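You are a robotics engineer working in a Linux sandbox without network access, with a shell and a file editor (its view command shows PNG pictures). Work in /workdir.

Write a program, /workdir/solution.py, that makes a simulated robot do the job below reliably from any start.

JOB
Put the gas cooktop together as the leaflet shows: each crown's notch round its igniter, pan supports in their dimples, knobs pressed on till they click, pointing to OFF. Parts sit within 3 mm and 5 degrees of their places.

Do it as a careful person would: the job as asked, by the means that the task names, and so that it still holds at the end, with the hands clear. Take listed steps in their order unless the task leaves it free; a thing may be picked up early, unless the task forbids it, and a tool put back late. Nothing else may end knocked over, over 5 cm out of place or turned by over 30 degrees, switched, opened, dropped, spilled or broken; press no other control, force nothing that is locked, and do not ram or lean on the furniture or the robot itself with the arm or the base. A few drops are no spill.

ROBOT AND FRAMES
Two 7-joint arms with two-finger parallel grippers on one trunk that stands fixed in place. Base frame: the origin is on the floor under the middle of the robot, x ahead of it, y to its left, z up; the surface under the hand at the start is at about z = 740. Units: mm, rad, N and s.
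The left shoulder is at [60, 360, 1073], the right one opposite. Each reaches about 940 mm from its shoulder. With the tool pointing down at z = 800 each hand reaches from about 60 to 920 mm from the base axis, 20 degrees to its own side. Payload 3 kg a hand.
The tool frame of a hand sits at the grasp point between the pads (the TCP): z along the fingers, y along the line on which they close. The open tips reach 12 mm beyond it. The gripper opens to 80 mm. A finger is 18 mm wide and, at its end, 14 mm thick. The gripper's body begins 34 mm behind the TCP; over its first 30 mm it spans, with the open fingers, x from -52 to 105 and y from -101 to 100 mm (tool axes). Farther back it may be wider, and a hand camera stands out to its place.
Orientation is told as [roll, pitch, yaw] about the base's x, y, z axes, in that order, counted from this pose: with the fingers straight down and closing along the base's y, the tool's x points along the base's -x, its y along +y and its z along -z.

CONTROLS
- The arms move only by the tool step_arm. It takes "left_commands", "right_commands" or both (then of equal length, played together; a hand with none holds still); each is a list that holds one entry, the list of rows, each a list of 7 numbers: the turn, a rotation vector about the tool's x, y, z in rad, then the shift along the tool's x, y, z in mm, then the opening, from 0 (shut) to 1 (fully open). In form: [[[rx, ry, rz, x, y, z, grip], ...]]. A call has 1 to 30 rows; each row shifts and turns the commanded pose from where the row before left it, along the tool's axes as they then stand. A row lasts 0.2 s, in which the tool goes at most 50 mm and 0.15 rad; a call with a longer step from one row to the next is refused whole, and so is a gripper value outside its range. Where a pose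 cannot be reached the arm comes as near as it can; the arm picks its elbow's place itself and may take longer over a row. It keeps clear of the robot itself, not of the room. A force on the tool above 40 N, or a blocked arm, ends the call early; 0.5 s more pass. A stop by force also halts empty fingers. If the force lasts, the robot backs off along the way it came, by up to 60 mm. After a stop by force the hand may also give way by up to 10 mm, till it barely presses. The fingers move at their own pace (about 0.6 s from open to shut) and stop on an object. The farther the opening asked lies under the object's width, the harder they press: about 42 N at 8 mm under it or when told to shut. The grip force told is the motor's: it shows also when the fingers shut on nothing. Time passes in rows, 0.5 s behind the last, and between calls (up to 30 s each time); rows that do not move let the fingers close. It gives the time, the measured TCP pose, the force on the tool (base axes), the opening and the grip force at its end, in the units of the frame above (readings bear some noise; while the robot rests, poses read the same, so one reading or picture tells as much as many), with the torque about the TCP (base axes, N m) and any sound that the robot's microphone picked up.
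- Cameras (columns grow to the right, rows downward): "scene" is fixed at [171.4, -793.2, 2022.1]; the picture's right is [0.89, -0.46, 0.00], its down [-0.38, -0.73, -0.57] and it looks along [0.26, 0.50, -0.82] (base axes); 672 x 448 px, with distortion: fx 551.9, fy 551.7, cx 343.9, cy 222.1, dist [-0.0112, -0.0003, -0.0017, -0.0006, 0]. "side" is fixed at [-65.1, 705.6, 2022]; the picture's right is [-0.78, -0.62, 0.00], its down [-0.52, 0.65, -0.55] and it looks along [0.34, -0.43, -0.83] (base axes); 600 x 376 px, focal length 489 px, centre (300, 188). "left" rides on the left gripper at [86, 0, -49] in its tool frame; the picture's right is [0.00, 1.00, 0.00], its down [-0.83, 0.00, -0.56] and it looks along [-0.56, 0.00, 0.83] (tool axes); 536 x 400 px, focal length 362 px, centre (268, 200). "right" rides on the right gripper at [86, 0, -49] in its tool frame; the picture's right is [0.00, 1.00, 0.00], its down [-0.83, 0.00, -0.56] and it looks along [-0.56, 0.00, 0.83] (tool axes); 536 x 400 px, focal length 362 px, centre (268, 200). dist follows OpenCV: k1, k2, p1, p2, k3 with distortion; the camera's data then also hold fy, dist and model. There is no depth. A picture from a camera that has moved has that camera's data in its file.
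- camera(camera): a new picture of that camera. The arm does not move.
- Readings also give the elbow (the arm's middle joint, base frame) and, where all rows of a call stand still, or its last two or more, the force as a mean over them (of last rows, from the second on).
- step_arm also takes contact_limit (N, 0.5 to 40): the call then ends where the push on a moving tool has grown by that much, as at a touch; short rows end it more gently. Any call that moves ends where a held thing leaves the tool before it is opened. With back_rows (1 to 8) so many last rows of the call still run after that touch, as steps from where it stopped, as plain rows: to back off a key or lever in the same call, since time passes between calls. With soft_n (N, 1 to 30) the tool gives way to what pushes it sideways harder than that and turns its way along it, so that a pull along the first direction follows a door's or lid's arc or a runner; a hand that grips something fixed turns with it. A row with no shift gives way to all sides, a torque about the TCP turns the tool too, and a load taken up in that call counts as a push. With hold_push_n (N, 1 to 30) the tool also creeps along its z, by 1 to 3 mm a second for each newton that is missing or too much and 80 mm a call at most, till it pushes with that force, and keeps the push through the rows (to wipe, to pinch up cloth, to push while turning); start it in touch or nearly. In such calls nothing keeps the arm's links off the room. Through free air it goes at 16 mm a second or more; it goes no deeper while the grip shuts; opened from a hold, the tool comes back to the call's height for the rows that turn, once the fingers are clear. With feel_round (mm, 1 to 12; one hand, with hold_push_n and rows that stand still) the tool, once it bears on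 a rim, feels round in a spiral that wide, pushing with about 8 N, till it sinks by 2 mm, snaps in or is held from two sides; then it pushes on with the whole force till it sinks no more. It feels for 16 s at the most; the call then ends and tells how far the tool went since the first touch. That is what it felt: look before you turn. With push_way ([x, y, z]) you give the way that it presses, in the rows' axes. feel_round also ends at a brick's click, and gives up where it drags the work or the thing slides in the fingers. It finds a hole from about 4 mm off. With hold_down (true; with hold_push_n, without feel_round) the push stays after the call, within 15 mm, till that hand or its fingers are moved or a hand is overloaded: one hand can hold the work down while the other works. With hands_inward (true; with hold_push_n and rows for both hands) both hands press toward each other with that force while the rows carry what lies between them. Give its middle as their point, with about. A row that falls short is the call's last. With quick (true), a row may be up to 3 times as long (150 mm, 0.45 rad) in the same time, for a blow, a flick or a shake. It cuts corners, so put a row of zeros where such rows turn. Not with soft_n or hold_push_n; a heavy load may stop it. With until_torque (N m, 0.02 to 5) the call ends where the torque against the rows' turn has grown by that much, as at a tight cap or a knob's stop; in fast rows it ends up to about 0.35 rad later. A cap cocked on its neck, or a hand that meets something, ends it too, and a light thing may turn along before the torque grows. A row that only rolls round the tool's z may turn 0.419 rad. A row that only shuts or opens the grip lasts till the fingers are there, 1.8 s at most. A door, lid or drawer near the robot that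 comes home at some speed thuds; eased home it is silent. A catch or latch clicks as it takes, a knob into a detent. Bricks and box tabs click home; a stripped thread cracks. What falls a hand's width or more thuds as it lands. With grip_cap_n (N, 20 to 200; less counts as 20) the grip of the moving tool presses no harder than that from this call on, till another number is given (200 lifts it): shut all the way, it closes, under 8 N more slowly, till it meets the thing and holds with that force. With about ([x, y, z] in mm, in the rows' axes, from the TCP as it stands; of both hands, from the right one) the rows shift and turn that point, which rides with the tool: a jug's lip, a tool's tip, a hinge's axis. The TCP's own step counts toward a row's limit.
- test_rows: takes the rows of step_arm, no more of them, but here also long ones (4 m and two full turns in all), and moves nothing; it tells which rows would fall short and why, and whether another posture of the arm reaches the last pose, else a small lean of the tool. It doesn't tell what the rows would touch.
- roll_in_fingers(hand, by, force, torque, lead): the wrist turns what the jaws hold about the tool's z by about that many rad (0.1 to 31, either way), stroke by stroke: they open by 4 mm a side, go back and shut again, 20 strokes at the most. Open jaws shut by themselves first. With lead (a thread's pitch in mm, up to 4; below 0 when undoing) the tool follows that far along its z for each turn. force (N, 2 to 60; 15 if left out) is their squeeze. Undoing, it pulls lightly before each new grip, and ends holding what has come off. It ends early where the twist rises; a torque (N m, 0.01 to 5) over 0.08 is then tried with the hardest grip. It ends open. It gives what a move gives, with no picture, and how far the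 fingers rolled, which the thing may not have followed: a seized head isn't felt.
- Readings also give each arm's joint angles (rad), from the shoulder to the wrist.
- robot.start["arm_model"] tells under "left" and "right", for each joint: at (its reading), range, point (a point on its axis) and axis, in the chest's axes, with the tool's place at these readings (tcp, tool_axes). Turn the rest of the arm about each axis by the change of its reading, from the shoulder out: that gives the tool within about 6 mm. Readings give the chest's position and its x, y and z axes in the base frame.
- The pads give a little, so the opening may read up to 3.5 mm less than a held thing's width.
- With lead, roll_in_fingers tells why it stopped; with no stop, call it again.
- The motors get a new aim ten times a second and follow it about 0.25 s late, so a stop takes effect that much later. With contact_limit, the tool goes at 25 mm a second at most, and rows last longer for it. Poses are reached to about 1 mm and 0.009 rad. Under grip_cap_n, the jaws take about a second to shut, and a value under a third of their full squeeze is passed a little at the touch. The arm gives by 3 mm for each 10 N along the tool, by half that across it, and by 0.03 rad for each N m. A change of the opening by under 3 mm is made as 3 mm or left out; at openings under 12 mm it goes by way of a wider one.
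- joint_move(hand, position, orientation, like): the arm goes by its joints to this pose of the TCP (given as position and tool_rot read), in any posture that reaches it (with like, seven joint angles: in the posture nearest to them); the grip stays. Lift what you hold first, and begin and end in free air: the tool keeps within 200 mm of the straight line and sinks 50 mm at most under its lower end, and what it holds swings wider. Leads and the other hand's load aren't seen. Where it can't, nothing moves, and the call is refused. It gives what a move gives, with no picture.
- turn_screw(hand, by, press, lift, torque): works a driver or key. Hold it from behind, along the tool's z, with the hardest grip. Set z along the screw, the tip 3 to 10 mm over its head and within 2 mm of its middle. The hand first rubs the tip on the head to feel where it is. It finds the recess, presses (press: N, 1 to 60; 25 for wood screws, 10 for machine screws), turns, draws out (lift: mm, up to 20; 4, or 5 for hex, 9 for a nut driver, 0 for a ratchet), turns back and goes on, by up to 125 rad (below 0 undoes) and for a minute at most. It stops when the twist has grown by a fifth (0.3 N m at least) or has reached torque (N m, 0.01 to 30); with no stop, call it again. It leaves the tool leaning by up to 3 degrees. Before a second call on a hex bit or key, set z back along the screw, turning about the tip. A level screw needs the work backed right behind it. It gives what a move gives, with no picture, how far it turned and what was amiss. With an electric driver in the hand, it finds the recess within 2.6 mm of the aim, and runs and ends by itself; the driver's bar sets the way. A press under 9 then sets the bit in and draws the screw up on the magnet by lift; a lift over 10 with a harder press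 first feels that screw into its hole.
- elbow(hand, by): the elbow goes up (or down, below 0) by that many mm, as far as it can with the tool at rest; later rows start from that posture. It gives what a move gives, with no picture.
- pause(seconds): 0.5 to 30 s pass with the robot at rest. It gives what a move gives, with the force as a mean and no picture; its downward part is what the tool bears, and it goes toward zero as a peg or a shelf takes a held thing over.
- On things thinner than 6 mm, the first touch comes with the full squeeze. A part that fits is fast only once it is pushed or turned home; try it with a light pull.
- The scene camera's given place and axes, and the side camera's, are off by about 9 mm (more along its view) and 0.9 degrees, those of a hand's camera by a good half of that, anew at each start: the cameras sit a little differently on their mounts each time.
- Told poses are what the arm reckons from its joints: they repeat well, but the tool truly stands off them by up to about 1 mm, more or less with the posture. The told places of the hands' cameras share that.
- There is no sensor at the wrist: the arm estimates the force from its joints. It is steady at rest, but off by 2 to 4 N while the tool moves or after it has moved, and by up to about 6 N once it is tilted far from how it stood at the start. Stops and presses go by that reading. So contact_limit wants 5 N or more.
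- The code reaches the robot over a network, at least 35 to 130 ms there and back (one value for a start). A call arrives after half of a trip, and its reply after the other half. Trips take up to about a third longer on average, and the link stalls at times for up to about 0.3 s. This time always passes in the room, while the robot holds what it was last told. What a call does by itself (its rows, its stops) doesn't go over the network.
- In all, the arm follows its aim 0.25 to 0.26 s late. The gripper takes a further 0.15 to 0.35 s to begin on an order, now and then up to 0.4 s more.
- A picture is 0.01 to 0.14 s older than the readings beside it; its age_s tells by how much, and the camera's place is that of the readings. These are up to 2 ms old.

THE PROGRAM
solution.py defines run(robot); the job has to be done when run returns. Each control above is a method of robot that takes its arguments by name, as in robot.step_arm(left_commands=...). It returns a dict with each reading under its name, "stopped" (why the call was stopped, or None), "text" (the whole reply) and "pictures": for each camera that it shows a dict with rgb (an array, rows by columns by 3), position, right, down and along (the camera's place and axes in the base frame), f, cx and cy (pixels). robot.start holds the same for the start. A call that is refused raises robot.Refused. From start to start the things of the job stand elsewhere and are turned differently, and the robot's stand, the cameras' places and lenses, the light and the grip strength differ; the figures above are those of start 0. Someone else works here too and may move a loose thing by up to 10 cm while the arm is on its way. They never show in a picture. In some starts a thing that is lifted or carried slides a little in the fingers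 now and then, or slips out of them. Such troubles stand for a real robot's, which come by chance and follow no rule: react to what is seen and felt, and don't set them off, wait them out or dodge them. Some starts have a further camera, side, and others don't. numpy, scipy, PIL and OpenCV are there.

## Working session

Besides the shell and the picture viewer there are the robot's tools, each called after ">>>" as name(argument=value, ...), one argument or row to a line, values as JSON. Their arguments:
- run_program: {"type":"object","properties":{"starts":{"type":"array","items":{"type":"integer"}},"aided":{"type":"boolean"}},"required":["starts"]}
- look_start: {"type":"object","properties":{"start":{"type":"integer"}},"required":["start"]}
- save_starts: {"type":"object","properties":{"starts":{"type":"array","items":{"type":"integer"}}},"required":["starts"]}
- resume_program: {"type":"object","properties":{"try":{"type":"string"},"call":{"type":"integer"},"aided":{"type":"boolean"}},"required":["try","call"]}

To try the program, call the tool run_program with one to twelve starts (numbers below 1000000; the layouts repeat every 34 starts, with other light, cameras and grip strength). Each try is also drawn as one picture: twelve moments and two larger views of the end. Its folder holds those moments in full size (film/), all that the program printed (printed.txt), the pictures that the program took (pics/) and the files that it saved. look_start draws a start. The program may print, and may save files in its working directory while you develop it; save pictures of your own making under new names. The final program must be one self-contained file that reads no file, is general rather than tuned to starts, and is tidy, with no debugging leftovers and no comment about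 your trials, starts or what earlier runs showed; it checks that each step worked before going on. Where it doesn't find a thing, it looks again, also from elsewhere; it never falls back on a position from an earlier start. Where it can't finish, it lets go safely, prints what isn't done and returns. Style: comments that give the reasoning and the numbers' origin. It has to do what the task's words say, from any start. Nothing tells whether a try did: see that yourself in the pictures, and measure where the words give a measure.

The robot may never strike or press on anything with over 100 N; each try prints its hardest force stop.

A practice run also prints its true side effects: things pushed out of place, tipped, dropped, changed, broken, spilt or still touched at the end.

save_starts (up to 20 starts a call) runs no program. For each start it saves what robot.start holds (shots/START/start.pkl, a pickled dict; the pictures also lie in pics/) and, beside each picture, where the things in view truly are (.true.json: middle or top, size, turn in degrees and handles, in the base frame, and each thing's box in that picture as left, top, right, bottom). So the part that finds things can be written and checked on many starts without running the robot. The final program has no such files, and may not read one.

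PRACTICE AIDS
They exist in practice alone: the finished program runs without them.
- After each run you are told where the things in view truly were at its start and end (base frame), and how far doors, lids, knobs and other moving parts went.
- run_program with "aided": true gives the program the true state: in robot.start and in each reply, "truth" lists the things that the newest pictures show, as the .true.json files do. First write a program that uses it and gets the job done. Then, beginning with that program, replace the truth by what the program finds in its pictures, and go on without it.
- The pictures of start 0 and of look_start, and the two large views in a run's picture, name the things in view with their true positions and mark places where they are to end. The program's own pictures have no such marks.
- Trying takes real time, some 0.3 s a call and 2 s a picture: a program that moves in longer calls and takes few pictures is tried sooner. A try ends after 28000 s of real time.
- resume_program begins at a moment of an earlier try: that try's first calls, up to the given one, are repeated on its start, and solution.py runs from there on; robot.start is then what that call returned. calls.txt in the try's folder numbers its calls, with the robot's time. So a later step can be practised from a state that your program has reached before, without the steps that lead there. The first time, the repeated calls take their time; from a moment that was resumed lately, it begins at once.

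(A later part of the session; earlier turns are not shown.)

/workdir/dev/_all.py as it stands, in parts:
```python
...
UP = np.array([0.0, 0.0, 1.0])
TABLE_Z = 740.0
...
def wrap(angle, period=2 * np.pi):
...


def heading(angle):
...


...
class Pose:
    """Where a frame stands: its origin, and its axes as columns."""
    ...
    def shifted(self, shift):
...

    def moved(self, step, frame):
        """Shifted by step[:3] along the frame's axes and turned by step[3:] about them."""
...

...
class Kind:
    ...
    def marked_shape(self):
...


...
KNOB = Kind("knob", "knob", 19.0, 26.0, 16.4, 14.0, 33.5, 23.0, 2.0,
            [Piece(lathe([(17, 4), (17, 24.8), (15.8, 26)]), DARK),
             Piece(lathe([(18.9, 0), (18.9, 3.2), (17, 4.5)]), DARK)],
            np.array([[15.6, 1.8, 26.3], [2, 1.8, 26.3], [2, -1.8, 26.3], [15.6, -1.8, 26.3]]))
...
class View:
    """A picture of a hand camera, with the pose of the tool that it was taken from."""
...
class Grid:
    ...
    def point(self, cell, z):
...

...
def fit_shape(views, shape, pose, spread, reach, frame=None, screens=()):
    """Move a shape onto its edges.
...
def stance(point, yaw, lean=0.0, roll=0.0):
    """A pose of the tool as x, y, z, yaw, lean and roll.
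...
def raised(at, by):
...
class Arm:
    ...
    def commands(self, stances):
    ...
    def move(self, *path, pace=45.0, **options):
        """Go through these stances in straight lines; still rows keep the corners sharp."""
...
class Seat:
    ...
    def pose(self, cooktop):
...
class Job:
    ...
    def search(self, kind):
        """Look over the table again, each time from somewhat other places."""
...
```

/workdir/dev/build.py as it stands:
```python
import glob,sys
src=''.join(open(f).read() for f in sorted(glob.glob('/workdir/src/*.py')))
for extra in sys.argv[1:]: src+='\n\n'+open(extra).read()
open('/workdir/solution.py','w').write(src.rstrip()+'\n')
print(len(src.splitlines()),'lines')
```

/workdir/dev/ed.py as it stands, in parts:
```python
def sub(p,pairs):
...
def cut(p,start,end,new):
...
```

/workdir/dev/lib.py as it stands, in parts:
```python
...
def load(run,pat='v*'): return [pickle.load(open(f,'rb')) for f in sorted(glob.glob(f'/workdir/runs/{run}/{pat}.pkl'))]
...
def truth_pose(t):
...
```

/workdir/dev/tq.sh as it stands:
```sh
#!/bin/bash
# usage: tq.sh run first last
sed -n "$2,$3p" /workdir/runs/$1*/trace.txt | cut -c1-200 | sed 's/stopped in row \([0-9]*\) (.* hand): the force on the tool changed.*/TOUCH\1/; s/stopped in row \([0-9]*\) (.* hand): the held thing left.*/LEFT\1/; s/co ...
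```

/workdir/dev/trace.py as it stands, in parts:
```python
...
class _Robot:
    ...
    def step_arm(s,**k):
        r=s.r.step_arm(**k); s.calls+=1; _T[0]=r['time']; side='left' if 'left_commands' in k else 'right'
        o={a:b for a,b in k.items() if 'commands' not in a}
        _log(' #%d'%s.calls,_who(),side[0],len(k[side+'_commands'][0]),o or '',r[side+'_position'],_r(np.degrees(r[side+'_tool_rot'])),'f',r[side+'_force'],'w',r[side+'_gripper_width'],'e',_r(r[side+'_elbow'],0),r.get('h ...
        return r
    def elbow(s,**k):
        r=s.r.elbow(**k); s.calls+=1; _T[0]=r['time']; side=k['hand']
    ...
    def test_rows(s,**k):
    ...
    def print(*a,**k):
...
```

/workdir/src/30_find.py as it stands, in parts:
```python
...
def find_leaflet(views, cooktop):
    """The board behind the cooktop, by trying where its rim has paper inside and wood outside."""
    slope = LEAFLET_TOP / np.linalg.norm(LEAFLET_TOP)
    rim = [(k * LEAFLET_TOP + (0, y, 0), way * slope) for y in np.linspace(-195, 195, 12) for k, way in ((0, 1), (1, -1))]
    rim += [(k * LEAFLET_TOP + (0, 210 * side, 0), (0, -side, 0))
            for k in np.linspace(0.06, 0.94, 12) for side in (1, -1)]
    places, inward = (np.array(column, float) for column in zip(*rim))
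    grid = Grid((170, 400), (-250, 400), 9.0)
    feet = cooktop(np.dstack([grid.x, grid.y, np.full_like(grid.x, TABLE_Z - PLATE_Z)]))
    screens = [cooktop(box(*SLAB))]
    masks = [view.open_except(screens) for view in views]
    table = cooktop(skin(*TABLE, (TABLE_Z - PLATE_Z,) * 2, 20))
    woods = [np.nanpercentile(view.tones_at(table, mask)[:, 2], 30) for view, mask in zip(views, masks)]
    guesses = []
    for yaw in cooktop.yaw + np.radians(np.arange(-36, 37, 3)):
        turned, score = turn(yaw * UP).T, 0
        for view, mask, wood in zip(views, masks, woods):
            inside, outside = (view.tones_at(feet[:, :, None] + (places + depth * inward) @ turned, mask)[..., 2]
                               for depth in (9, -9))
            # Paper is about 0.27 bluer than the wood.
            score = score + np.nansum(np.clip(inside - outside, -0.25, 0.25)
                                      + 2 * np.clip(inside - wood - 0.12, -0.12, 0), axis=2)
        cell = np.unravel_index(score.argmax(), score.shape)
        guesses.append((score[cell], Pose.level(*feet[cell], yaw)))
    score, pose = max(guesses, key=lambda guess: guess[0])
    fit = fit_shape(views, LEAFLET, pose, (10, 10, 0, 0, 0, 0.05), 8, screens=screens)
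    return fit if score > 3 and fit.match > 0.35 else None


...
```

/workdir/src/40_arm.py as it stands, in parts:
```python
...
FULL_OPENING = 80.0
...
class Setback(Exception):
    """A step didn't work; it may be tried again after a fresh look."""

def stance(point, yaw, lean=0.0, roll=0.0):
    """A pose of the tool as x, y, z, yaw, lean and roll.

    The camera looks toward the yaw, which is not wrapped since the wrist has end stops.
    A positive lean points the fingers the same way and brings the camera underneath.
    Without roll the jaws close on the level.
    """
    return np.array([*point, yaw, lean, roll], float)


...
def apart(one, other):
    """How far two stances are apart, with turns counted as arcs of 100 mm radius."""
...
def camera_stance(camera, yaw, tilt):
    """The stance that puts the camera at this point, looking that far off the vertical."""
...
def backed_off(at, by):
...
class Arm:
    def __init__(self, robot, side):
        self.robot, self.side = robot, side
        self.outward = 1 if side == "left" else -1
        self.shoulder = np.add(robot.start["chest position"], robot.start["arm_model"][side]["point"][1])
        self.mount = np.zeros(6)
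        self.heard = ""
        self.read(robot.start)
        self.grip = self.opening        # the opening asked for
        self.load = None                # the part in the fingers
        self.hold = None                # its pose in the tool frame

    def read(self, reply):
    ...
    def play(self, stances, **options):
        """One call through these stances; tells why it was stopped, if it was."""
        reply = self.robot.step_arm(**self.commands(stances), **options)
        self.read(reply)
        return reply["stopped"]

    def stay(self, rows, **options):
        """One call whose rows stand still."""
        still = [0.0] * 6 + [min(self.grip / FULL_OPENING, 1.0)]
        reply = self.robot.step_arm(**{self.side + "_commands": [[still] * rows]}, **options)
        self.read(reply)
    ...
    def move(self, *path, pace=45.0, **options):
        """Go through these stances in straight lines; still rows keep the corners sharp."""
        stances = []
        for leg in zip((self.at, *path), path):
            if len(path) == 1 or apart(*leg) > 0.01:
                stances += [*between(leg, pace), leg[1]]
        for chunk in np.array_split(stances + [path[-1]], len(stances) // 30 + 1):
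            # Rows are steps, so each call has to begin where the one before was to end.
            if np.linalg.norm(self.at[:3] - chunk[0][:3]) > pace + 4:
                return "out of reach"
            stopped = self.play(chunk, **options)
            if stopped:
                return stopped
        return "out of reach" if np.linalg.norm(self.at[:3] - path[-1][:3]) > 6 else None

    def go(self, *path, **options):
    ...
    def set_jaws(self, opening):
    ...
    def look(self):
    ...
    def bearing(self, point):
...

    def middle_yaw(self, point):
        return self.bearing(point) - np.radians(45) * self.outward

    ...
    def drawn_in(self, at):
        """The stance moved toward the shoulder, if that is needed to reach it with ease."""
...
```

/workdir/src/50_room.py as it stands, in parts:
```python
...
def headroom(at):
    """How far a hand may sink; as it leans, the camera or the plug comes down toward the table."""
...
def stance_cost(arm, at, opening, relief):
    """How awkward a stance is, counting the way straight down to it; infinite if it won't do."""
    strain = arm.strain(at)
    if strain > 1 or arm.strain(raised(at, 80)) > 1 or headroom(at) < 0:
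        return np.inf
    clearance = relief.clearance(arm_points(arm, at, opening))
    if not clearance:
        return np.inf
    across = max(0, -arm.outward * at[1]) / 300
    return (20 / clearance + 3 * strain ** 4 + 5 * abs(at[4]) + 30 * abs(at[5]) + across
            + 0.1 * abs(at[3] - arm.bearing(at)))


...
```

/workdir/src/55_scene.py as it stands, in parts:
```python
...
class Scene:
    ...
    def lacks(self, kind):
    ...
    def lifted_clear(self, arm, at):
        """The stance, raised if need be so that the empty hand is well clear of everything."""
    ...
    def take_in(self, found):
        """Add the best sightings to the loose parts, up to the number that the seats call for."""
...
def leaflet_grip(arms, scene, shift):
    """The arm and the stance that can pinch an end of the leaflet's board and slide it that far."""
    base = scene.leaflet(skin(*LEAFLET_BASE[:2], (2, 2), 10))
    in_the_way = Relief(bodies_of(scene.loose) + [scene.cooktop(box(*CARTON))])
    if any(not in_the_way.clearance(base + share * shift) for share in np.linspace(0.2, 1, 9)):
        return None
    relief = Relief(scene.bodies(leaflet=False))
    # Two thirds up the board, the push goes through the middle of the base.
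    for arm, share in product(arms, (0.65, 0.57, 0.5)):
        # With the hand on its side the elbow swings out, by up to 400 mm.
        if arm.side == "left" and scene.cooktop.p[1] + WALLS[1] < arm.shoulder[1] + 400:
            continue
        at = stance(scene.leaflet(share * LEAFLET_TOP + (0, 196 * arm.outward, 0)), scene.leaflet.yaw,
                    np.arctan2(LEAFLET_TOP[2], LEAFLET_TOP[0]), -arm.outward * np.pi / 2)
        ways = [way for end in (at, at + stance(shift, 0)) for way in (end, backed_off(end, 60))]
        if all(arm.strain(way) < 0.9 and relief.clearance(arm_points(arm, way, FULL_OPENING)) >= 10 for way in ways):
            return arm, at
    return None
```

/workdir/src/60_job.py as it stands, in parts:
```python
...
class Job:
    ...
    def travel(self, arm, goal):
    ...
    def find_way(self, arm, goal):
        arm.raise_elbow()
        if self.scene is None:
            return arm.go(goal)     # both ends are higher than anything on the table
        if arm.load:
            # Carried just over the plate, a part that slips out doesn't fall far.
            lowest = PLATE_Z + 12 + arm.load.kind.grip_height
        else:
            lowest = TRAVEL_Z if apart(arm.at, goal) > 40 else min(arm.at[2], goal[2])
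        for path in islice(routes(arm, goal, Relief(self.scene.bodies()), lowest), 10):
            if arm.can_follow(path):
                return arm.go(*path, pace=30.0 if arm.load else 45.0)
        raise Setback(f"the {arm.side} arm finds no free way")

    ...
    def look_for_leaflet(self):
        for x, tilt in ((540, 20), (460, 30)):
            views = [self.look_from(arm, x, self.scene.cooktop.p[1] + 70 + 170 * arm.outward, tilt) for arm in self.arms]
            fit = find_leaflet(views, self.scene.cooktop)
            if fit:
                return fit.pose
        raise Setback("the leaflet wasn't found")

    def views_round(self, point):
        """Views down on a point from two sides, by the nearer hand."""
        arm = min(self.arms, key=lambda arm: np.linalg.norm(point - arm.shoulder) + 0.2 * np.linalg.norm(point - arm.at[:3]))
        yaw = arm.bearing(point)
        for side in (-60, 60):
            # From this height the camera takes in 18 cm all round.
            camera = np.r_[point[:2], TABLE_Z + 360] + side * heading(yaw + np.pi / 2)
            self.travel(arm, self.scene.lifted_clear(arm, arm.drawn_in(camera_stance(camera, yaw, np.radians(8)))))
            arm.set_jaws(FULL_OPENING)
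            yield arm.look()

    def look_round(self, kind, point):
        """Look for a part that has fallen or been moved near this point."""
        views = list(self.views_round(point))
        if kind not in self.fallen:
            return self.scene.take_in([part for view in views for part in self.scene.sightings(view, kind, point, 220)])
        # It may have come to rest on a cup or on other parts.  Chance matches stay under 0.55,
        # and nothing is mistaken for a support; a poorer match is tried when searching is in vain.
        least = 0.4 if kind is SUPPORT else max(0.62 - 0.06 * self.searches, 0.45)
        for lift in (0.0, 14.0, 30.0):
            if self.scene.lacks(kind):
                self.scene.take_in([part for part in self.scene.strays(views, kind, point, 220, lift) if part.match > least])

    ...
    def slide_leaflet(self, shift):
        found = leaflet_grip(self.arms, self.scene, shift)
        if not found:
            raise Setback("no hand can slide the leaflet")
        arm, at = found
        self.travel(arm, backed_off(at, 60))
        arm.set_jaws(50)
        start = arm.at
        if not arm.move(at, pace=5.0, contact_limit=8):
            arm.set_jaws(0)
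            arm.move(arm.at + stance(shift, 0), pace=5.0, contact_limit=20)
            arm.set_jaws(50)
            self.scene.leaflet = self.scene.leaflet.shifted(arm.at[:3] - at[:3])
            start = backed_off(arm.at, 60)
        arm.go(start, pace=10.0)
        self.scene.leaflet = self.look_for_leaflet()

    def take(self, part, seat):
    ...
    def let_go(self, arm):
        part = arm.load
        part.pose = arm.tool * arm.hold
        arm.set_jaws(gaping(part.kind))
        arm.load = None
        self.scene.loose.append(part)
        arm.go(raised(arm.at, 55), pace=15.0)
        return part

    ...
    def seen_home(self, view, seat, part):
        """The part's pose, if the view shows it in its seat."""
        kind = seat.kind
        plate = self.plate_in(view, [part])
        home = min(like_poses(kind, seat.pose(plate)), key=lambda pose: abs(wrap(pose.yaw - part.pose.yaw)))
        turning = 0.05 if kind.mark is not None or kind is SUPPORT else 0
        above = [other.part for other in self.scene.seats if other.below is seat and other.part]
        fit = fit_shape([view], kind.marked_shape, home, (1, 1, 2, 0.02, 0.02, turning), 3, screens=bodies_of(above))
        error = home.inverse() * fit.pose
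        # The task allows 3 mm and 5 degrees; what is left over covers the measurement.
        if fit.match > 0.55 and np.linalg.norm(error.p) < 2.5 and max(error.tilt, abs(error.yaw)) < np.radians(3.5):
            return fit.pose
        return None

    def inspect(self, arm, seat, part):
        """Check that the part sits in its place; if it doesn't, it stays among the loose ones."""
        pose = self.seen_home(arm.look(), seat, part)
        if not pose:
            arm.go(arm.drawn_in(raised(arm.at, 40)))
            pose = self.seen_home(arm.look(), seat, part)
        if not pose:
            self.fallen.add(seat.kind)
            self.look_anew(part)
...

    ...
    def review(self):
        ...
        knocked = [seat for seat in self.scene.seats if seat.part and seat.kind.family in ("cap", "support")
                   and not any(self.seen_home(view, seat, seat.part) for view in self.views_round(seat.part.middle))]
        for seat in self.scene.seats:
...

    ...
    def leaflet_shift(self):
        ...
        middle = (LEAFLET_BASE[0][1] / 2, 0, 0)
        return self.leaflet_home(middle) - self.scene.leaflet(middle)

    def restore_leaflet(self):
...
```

```bash
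cd /workdir; bash dev/tq.sh 023_start74 325 355 | grep -v -E "LOOK|plate_in" | cut -c1-175; bash dev/tq.sh 023_start71 55 81 | grep -E "fit|TOOK|hold|SEAT" | grep -v plate_in | cut -c1-175
```

```text
 406 SEATED near seal [([450,-77,794],43,0,[790,799])]
 412 #269 take r 18 [633.7,-326.9,832.6] [0,0.1,150.1] f [0.2,-1.6,1.2] w 38 e [274,-377,1319] 
 413 #270 take r 2 [633.7,-326.9,832.7] [0,0.1,150.1] f [0.1,-1.5,1.3] w 48.8 e [274,-377,1319] 
 413 fit refit m0.90 n114 d [-0.2,0.5,0] rpy[0,0,0] -> [633.9,-326,740] 60
 413 fit watch m0.93 n141 d [0,0,0] rpy[0,0,0.6] -> [633.9,-326,740] 60.6
 415 #272 close_on r 4 [634,-326.4,832.7] [0,-0.2,160.3] f [0.7,-0.3,0.3] w 48.8 e [274,-382,1318] 
 419 #273 close_on r 16 {'cl': 8} [634.4,-325.8,762.6] [0,-0.2,160.8] f [1.2,1.2,-0.1] w 48.8 e [311,-385,1280] 
 419 fit refit m0.82 n181 d [0.1,-0.2,0] rpy[0,0,0] -> [634,-326.2,740] 60.6
 421 #275 clasp r 2 [634.3,-325.6,762.5] [0.2,0.2,160.9] f [0.6,1.3,0.3] w 33 e [311,-384,1280] 
 421 TOOK far knob right c3.4 [633.9,-326,763] [160.6,0,0] direct
 425 #277 line_up r 15 [560.9,-77.9,851.5] [0,-0.2,100.6] f [0.7,-0.3,0.3] w 33 e [247,-279,1329] 
 425 fit check_hold m0.78 n123 d [0.3,-0.5,0.2] rpy[0.5,0.1,0] -> [561.2,-78.2,829.2] 0.4
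 425 hold [0.4,-0.2,22.3] part [561.2,-78.2,829.2] rpy[1,0.2,0.4] [([561,-79,842],-94,0,[829,855])]
 426 #279 line_up r 3 [559.5,-76.4,844.3] [-0.2,1.1,100.2] f [-2,-0.8,0.5] w 33 e [249,-275,1325] 
 426 fit check_hold m0.84 n121 d [0,0,0] rpy[0.2,0,0] -> [559.9,-77.2,822.1] -0.1
 426 hold [0.4,-0.2,22.2] part [559.9,-77.2,822.1] rpy[-0.1,-0.2,-0.1] [([560,-77,835],-94,1,[821,849])]
 428 #281 line_up r 3 [559.6,-76.5,844.3] [0.1,0.7,100.2] f [-2.3,-0.1,0.7] w 33 e [250,-276,1325] 
 431 #282 put_home r 16 {'cl': 6} [559.7,-76.9,815.7] [-0.1,1.1,100.2] f [2.3,0.4,2.2] w 33 e [263,-269,1312] stopped in row 14 (right hand): the force on the tool change
 435 #283 put_home r 18 {'cl': 30} [559.9,-77.1,814.3] [-0.1,0.7,100.2] f [1.9,0.2,2.7] w 33 e [264,-270,1311] snap stopped in row 15 (right hand): the force on the tool c
 436 #284 let_go r 2 [559.7,-76.9,813.7] [0,0.7,100.2] f [1.9,0.9,1.9] w 50.2 e [265,-269,1311] 
 438 #285 let_go r 6 [559.2,-77,868.5] [0.3,1,100.2] f [0.7,-0.2,1] w 50.2 e [238,-281,1335] 
 438 fit seen_home m0.95 n154 d [-0.1,0,-0.2] rpy[0.2,0.1,-2.5] -> [560,-77.2,791.8] -2.4
 438 SEATED far knob [([560,-78,805],-94,0,[792,818])]
 78 fit refit m0.85 n342 d [0.2,0.2,0] rpy[0,0,0] -> [679.3,287.3,740] 180
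 78 fit watch m0.83 n385 d [0,0,0] rpy[0,0,-0.4] -> [679.3,287.3,740] 179.6
 83 fit refit m0.67 n117 d [0.2,-0.3,0] rpy[0,0,0] -> [679.6,287,740] 179.6
 87 TOOK large crown left c2.4 [679.3,287.3,760.5] [-50.4,0,0] direct
 91 fit check_hold m0.60 n106 d [-0.1,0.7,1.2] rpy[-0.5,-0.4,-2.7] -> [553.7,61.6,820.2] 177
 91 hold [1.1,0.4,18.8] part [553.7,61.6,820.2] rpy[0.5,0.5,177] [([555,61,830],-90,0,[818,841])]
 92 fit check_hold m0.63 n103 d [-0.2,0.2,0.5] rpy[-0.2,-0.2,-0.6] -> [555,61.1,812.9] 179.6
 92 hold [1.4,0.4,18.3] part [555,61.1,812.9] rpy[0,0.3,179.6] [([556,60,822],-87,1,[811,834])]
 100 fit seen_home m0.82 n401 d [0.6,0,0.1] rpy[0.4,0.4,2.8] -> [555.3,60.9,793] -177.2
 100 SEATED large crown [([556,60,804],-87,0,[793,815])]
```

```bash
cd /workdir; cat > dev/twist.py <<'EOF'
import re,glob,sys,numpy as np
w=lambda a:(a+180)%360-180
R={'knob':[],'crown':[]}
for f in sorted(sum([glob.glob(f'/workdir/runs/{r}*/trace.txt') for r in sys.argv[1:]],[])):
    name=None; first=False
    for l in open(f):
        m=re.search(r'(CHOOSE|TOOK) ([a-z ]+?) (left|right) ',l)
        if m: name=m[2].split()[-1]
        m=re.search(r'fit refit .*\] (\S+)$',l)
        if m: est=float(m[1])
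        m=re.search(r'#\d+ (clasp|close_on) [lr] 2 .*?\] \[(.*?)\] f .* w (\S+)',l)
        if m: gy=eval('['+m[2]+']')[2]; first=True; e0=est; wd=float(m[3])
        m=re.search(r'fit check_hold m(\S+) n(\d+) d .*rpy(\[.*?\]) -> \[.*\] (\S+)',l)
        if m: corr=eval(m[3])[2]; now=float(m[4])
        m=re.search(r' hold .* (\[\(.*)',l)
        if m and first and name in R:
            first=False; t=eval(m[1])[0]; ty=t[1]+(90 if name=='knob' else -90)
            R[name].append((round(w(gy-e0)),round(w(ty-(now-corr)),1),corr,wd))
for n,X in R.items():
    a=np.array(X); print(n,len(a),'rot sd',a[:,1].std().round(2),'after fit',(a[:,1]-a[:,2]).std().round(2))
    for r in sorted(set(a[:,0]%180)): print('  ',int(r),a[a[:,0]%180==r,1].tolist(), a[a[:,0]%180==r,2].tolist() if n=='crown' else '')
EOF
python dev/twist.py 017 018 023 | sed 's/, /,/g'
```

```text
knob 63 rot sd 1.21 after fit 1.32
   0 [-1.0,0.2] 
   10 [-0.5,0.1] 
   11 [0.9,-2.4] 
   29 [-1.2] 
   30 [0.0] 
   54 [-0.6] 
   60 [-0.7,-2.0,-0.8] 
   61 [0.2] 
   70 [-1.0,-0.1,-0.9] 
   75 [0.1] 
   79 [-1.1] 
   80 [-1.1,0.2,-0.9,-1.9] 
   90 [1.1] 
   100 [-0.1,-1.0,-1.1,-1.2,-4.4,-1.7,0.0] 
   104 [4.9] 
   110 [-1.1,0.4,-0.6,-1.6,-1.0,-0.9,0.0,0.4,-0.9,1.2,-0.8] 
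   111 [1.0] 
   120 [1.2,0.9,0.9,-0.8,0.7,0.0,-0.9,-1.6,-1.8,-1.4,-1.1] 
   130 [0.1,0.0] 
   140 [0.7,-0.2] 
   160 [0.1,-0.7,-0.3] 
   161 [-2.0] 
   170 [0.8] 
crown 57 rot sd 0.67 after fit 0.57
   0 [-0.1,-0.2] [-0.5,-0.2]
   10 [0.2,-0.1,0.4,-0.1] [0.0,-0.3,0.3,0.2]
   20 [0.2,-0.2,-0.3] [-0.0,0.3,0.6]
   30 [0.1] [-0.2]
   40 [0.1,-0.1,4.0,-0.1,1.2] [0.0,0.2,3.5,-0.4,1.3]
   49 [0.1] [0.3]
   50 [0.0,0.3,0.0,-0.1,0.1,0.3,-0.2,0.2,0.4,0.0] [-0.1,0.3,0.0,0.4,0.1,0.6,-0.2,0.6,0.4,-0.2]
   55 [-1.9] [-1.5]
   84 [0.1] [-0.1]
   100 [-0.7] [-0.4]
   130 [0.0,0.0,0.2,0.0,0.1,-0.3,-0.2,0.3,-0.3,0.1] [-0.1,-0.3,-0.2,-0.1,-0.3,-0.2,-0.2,-2.7,-0.1,-1.5]
   131 [0.1] [-0.1]
   140 [0.2,0.7] [-0.3,0.1]
   150 [0.0,-0.1,0.2,0.2,0.5,-1.2] [0.3,0.2,0.2,-0.0,0.7,-0.1]
   160 [0.2,-0.6,0.1,0.3] [-0.6,-0.3,0.0,-0.5]
   170 [-0.2,0.0,-0.3,-0.1,-0.1] [0.1,0.2,0.3,0.1,0.2]
```

```bash
cd /workdir; cat > dev/t_knob.py <<'EOF'
import sys; sys.path.insert(0,'/workdir/dev')
from lib import *
rows=[]
for f in sorted(sum([glob.glob(f'/workdir/runs/{r}*/v*.pkl') for r in sys.argv[1:]],[])):
    d=pickle.load(open(f,'rb'))
    if d['who']!='line_up' or d.get('load')!='knob' or not d['truth']: continue
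    v=View(d['pic'],d['p'],d['w'],d['mount']); hold=Pose(*d['hold']); P=v.tool*hold
    t=[t for t in d['truth'] if 'knob' in t['name'] and np.hypot(*(np.array(t['centre'][:2])-P.p[:2]))<15]
    if not t: continue
    ty=t[0]['yaw']+90; frame=Pose(v.tool((0,0,3.5)),v.tool.R)
    a=fit_shape([v],KNOB.marked_shape,P,(1.5,.5,.7,0,.01,0),3,frame)
    b=fit_shape([v],KNOB.marked_shape,a.pose,(1.5,.5,.7,0,.01,.08),1.5,frame)
    mark=[KNOB.marked_shape[-1]]
    c=fit_shape([v],mark,a.pose,(.3,.3,.3,0,0,.08),1.5,Pose(a.pose.p,np.eye(3)))
    rows.append((np.degrees(wrap(v.tool.yaw+np.pi-P.yaw)),ty-np.degrees(P.yaw),np.degrees(b.pose.yaw)-ty,np.degrees(c.pose.yaw)-ty,c.match,c.count))
a=np.array(rows); a=a[np.argsort(a[:,0])]; np.set_printoptions(precision=1,suppress=True,linewidth=200)
for lo in range(-180,180,30):
    s=a[(a[:,0]>=lo)&(a[:,0]<lo+30)]
    if len(s): print(lo,len(s),'prior',s[:,1].mean().round(1),s[:,1].std().round(1),'whole',s[:,2].mean().round(1),s[:,2].std().round(1),'mark',s[:,3].mean().round(1),s[:,3].std().round(1),'m',s[:,4].mean().round(2),s[:,5].mean().round())
print(a[abs(a[:,1])>2.5])
EOF
export OMP_NUM_THREADS=1; python dev/t_knob.py 018 023 021 019
```

```text
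-180 2 prior 0.1 0.0 whole 0.6 0.3 mark 0.5 0.7 m 0.6 44.0
-90 2 prior 0.6 0.3 whole -2.7 1.2 mark -1.5 1.4 m 0.81 22.0
-60 7 prior -0.2 1.2 whole 0.1 1.0 mark 0.1 1.1 m 0.38 5.0
30 1 prior -0.0 0.0 whole 0.9 0.0 mark 0.5 0.0 m 1.0 15.0
60 17 prior -0.8 0.7 whole 1.3 1.5 mark 0.9 0.6 m 0.53 18.0
90 29 prior -0.9 1.1 whole 0.7 0.7 mark 0.2 0.9 m 0.76 23.0
120 11 prior -0.8 0.6 whole 0.5 0.5 mark -0.3 0.4 m 0.99 32.0
150 6 prior 0.0 0.7 whole 0.9 0.4 mark 1.0 0.4 m 0.65 46.0
[[100.3  -3.9   2.1   1.4   1.   29. ]
 [100.3  -4.4   2.4   1.6   1.   29. ]]
```

```bash
cd /workdir; cat > dev/t_knob2.py <<'EOF'
import sys; sys.path.insert(0,'/workdir/dev')
from lib import *
rows=[]; base=KNOB.mark.copy(); Z=(25.9,26.1,26.3,26.5,26.7)
for f in sorted(sum([glob.glob(f'/workdir/runs/{r}*/v*.pkl') for r in sys.argv[1:]],[])):
    d=pickle.load(open(f,'rb'))
    if d['who'] not in('watch','inspect') or not d['truth']: continue
    v=View(d['pic'],d['p'],d['w'],d['mount'])
    t=[t for t in d['truth'] if 'knob' in t['name'] and np.hypot(*(np.array(t['centre'][:2])-v.tool.p[:2]))<6 and t['tilt']<2]
    if not t: continue
    P=truth_pose(t[0]); a=fit_shape([v],KNOB.shape,P,(3,3,0,0,0,0),3); e=[]
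    for z in Z:
        KNOB.mark=base*(1,1,0)+z*UP
        b=fit_shape([v],KNOB.marked_shape,a.pose,(1,1,0,0,0,.05) if d['who']=='watch' else (1,1,2,.02,.02,.05),1 if d['who']=='watch' else 3); e.append(np.degrees(wrap(b.pose.yaw-P.yaw)))
    rows.append((d['who']=='watch',np.degrees(wrap(v.tool.yaw+np.pi-P.yaw)),*e))
a=np.array(rows); np.set_printoptions(precision=2,suppress=True,linewidth=200)
for w in (1,0):
  for lo,hi in ((-150,-30),(30,150),(-180,180)):
    s=a[(a[:,0]==w)&(a[:,1]>=lo)&(a[:,1]<=hi)]; print(w,lo,hi,len(s),s[:,2:].mean(0),s[:,2:].std(0),abs(s[:,2:]).max(0))
EOF
export OMP_NUM_THREADS=1; python dev/t_knob2.py 018 023 021 019
```

```text
1 -150 -30 13 [-1.54 -0.88 -0.31  0.34  0.96] [0.74 0.61 0.44 0.58 0.83] [2.42 1.8  1.29 1.23 2.43]
1 30 150 53 [ 1.6   1.01  0.49 -0.07 -0.61] [0.74 0.67 0.59 0.59 0.6 ] [3.38 2.72 2.03 1.83 2.24]
1 -180 180 76 [ 0.9   0.58  0.3   0.04 -0.23] [1.38 0.96 0.63 0.6  0.89] [3.38 2.72 2.03 1.83 2.43]
0 -150 -30 7 [-1.61 -0.97 -0.52 -0.04  0.43] [0.3  0.33 0.32 0.29 0.25] [2.02 1.43 0.93 0.45 0.71]
0 30 150 37 [ 1.35  0.91  0.55  0.21 -0.11] [0.51 0.49 0.45 0.42 0.42] [2.51 1.96 1.48 1.04 0.97]
0 -180 180 50 [ 0.81  0.57  0.35  0.16 -0.01] [1.13 0.8  0.56 0.4  0.43] [2.51 1.96 1.48 1.04 0.97]
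```

```bash
cd /workdir; sed -i 's/26\.3\]/26.5]/g' src/10_shapes.py; grep -n "26.5" src/10_shapes.py; python dev/build.py >/dev/null; cat > dev/x_short.py <<'EOF'
def run(robot):
    class R:
        start=robot.start; Refused=robot.Refused
        def step_arm(s,**k):
            r=robot.step_arm(**k); t=r['text']; print(len(list(k.values())[0][0]),r['left_position'],r['left_joint angles'],r['left_elbow'],r['time'],'|',' '.join(l for l in t.split('\n') if not l.startswith(('left_','right_','time','chest','pictures')))[:400]); return r
    if 'arm_model' not in robot.start: robot.start['arm_model']={'left':{'point':[0,[60,360,0]]}}
    a=Arm(R(),'left'); at=stance((328,448.5,786.5),a.at[3])
    print(a.can_follow if 0 else robot.test_rows(**a.commands([at]))['text'][:300])
    a.move(at,pace=5.,contact_limit=8); a.move(at,pace=5.,contact_limit=8)
    a.move(raised(at,70)); a.move(raised(at,20),pace=5.); a.move(at,pace=5.,contact_limit=8)
EOF
python dev/build.py dev/x_short.py
```

```text
140:            np.array([[15.6, 1.8, 26.5], [2, 1.8, 26.5], [2, -1.8, 26.5], [15.6, -1.8, 26.5]]))
1853 lines
```

>>> resume_program(
  try="runs/023_start72",
  call=175,
)

```text
start 72: the program ran to its end; ended at 267 s after 6 calls; force stops 0; side effects: none; picture: runs/024_start72/film.png
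truly, at the start (base frame, mm): large burner crown middle [527.0, 338.0, 751.0], turned 171.0 degrees; large burner cap middle [576.0, 489.0, 746.0], turned 166.0 degrees; pan support middle [320.0, 411.0, 762.0], turned -101.0 degrees; spindle seal middle [609.0, -275.0, 744.0], turned -95.0 degrees; small burner crown middle [860.0, -352.0, 751.0], turned -155.0 degrees; small burner cap middle [249.0, -281.0, 746.0], turned -46.0 degrees; pan support middle [340.0, -476.0, 762.0], turned 55.0 degrees; spindle seal middle [459.0, -310.0, 744.0], turned 180.0 degrees; cooktop knob middle [719.0, -204.0, 753.0], turned -16.0 degrees; cooktop knob middle [660.0, -341.0, 753.0], turned -14.0 degrees; leaflet middle [745.0, 67.0, 873.0], turned -97.0 degrees
truly, at the end (base frame, mm): large burner crown middle [405.0, 160.0, 804.0], turned -90.0 degrees; large burner cap middle [404.0, 160.0, 816.0], turned 125.0 degrees; pan support middle [320.0, 411.0, 762.0], turned -101.0 degrees; spindle seal middle [609.0, -275.0, 744.0], turned -95.0 degrees; small burner crown middle [406.0, -35.0, 804.0], turned -90.0 degrees; small burner cap middle [405.0, -35.0, 816.0], turned 174.0 degrees; pan support middle [405.0, 160.0, 812.0], turned 90.0 degrees; spindle seal middle [459.0, -310.0, 744.0], turned 180.0 degrees; cooktop knob middle [719.0, -204.0, 753.0], turned -16.0 degrees; cooktop knob middle [660.0, -341.0, 753.0], turned -14.0 degrees
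left hand would fall short: row 1 (row 1: the arm would meet the robot's body; short by 34.0 mm and 0.0 rad; another posture of the arm reaches the last pose)
17 [328.2, 448.8, 819.8] [0.71, -0.154, -1.269, 3.03, -0.752, 0.216, -1.59] [92.8, 435.9, 1389.2] 262.1 | left hand out of reach, approached as far as the arm can: row 9 (row 9: the arm would meet the robot's body; short by 5.0 mm and 0.0 rad) left joints allow a turn about the tool's z of: [0.0, -3.665]
9 [328.2, 448.8, 819.9] [0.709, -0.154, -1.269, 3.03, -0.754, 0.216, -1.59] [92.8, 435.9, 1389.2] 262.9 | left hand out of reach, approached as far as the arm can: row 1 (row 1: the arm would meet the robot's body; short by 5.0 mm and 0.0 rad) left joints allow a turn about the tool's z of: [0.0, -3.665]
3 [327.4, 448.6, 855.6] [0.468, -0.438, -1.084, 3.033, -0.901, 0.49, -1.506] [3.9, 469.8, 1376.0] 264.1 | left joints allow a turn about the tool's z of: [0.175, -3.491]
12 [328.0, 448.4, 818.8] [0.717, -0.147, -1.274, 3.03, -0.747, 0.209, -1.585] [95.0, 433.9, 1388.9] 266.5 | left hand out of reach, approached as far as the arm can: row 9 (row 9: the arm would meet the robot's body; short by 5.0 mm and 0.0 rad) left joints allow a turn about the tool's z of: [0.0, -3.665]
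9 [328.0, 448.4, 818.9] [0.717, -0.147, -1.272, 3.03, -0.749, 0.209, -1.585] [95.0, 433.9, 1388.9] 267.3 | left hand out of reach, approached as far as the arm can: row 1 (row 1: the arm would meet the robot's body; short by 5.0 mm and 0.0 rad) left joints allow a turn about the tool's z of: [0.0, -3.665]
```

```bash
cd /workdir; python - <<'EOF'
import sys; sys.path.insert(0,'/workdir/dev')
from ed import *
sub('src/40_arm.py',[
('''def stance(point''','''class NoWay(Setback):
    """An arm can't get to where it is wanted; nothing has moved."""


def stance(point'''),
('''        self.heard = ""
''','''        self.heard = ""
        self.refused = []               # stances that it has turned out not to reach
'''),
('''        self.read(reply)
        return reply["stopped"]

    def stay''','''        self.read(reply)
        if "out of reach" in reply["text"] and not reply["stopped"] and apart(self.at, stances[-1]) > 4:
            self.refused.append(stances[-1])
            return "out of reach"
        return reply["stopped"]

    def stay'''),
('''            # Rows are steps, so each call has to begin where the one before was to end.
            if np.linalg.norm(self.at[:3] - chunk[0][:3]) > pace + 4:
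                return "out of reach"
''','''            # Rows are steps, so each call has to begin where the one before was to end.
            if np.linalg.norm(self.at[:3] - chunk[0][:3]) > pace + 4:
                return "it fell short"
'''),
('''        return "out of reach" if np.linalg.norm(self.at[:3] - path[-1][:3]) > 6 else None
''','''        return "it fell short" if np.linalg.norm(self.at[:3] - path[-1][:3]) > 6 else None
'''),
('''    def middle_yaw(self''','''    def has_refused(self, at):
        return any(apart(raised(at, other[2] - at[2]), other) < 40 for other in self.refused)

    def middle_yaw(self'''),
])
sub('src/50_room.py',[('or headroom(at) < 0:','or headroom(at) < 0 or arm.has_refused(at):')])
sub('src/30_find.py',[('score > 3 and fit.match > 0.35','score > 3 and fit.match > 0.3')])
sub('src/55_scene.py',[('''    base = scene.leaflet(skin''','''    if not scene.leaflet:
        return None
    base = scene.leaflet(skin''')])
sub('src/60_job.py',[
('''        raise Setback(f"the {arm.side} arm finds no free way")''','''        arm.refused.append(goal)
        raise NoWay(f"the {arm.side} arm finds no free way")'''),
('''                return fit.pose
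        raise Setback("the leaflet wasn't found")
''','''                return fit.pose
        return None
'''),
('''            self.scene.leaflet = self.scene.leaflet.shifted(arm.at[:3] - at[:3])
            start = backed_off(arm.at, 60)
        arm.go(start, pace=10.0)
        self.scene.leaflet = self.look_for_leaflet()
''','''            self.scene.leaflet = self.scene.leaflet.shifted((arm.at[:3] - at[:3]) * (1, 1, 0))
            start = backed_off(arm.at, 60)
        arm.go(start, pace=10.0)
        self.scene.leaflet = self.look_for_leaflet() or self.scene.leaflet
'''),
('''        arm.go(raised(arm.at, 55), pace=15.0)
        return part''','''        arm.move(raised(arm.at, 55), pace=15.0)
        return part'''),
('''            arm.go(arm.drawn_in(raised(arm.at, 40)))
''','''            arm.move(arm.drawn_in(raised(arm.at, 40)))
'''),
('''        views = list(self.views_round(point))
''','''        views = list(islice(self.views_round(point), 2))
'''),
('''            if self.scene.lacks(kind):
                self.scene.take_in(''','''            if views and self.scene.lacks(kind):
                self.scene.take_in('''),
('for view in self.views_round(seat.part.middle))]','\n                               for view in islice(self.views_round(seat.part.middle), 3))]'),
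('np.radians(3.5)','np.radians(3)'),
('''        return self.leaflet_home(middle) - self.scene.leaflet(middle)
''','''        return self.leaflet_home(middle) - self.scene.leaflet(middle) if self.leaflet_home else np.zeros(3)
'''),
])
cut('src/60_job.py','    def views_round(self','    def look_round(','''    def views_round(self, point):
        """Views down on a point from several sides, first by the nearer hand."""
        arms = sorted(self.arms, key=lambda arm: np.linalg.norm(point - arm.shoulder) + 0.2 * np.linalg.norm(point - arm.at[:3]))
        for arm, side in product(arms, (-60, 60, 0)):
            # From this height the camera takes in 18 cm all round.
            yaw = arm.bearing(point)
            camera = np.r_[point[:2], TABLE_Z + 360] + side * heading(yaw + np.pi / 2)
            try:
                self.travel(arm, self.scene.lifted_clear(arm, arm.drawn_in(camera_stance(camera, yaw, np.radians(8)))))
            except NoWay:
                continue
            arm.set_jaws(FULL_OPENING)
            yield arm.look()

''')
sub('dev/trace.py',[("r.get('heard',''),(r['stopped'] or '')[:130])\n        return r\n    def elbow","r.get('heard',''),(r['stopped'] or '')[:130],*[l[:160] for l in r['text'].split('\\n') if 'out of reach' in l])\n        return r\n    def elbow")])
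EOF
python dev/build.py dev/trace.py
cat > dev/elb.py <<'EOF'
import re,glob,sys,numpy as np
for f in sorted(sum([glob.glob(f'/workdir/runs/{r}*/trace.txt') for r in sys.argv[1:]],[])):
    t=open(f).read(); ck=eval(re.findall(r'CAL \w+ \[.*?\] \[.*?\] (\[.*?\])',t)[-1])
    e=[(eval(m[1])[1],m[0]) for m in re.findall(r'#\d+ (\w+) l \d+ .* e (\[.*?\])',t)]
    print(f.split('/')[-2][4:],'wall-elbow %d %s'%(ck[1]+770-max(e)[0],max(e)[1]),end=' | ')
EOF
python dev/elb.py 023; python dev/drops.py 023 2>&1 | cut -c1-200
```

```text
1927 lines
start68 wall-elbow 310 close_on | start69 wall-elbow 280 close_on | start70 wall-elbow 483 ELBOW | start71 wall-elbow 186 take | start72 wall-elbow 246 take | start73 wall-elbow 318 close_on | start74 wall-elbow 390 close_on | start75 wall-elbow 307 close_on | start88 wall-elbow 502 close_on | start89 wall-elbow 365 look_from | start90 wall-elbow 217 look_from | start98 wall-elbow 318 close_on | Traceback (most recent call last):
  File "/workdir/dev/drops.py", line 9, in <module>
    name=[x for x in L[:i] if 'CHOOSE' in x][-1].split('CHOOSE')[1].split(' c')[0:2]
         ~~~~~~~~~~~~~~~~~~~~~~~~~~~~~~~~~~~^^^^
IndexError: list index out of range
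```

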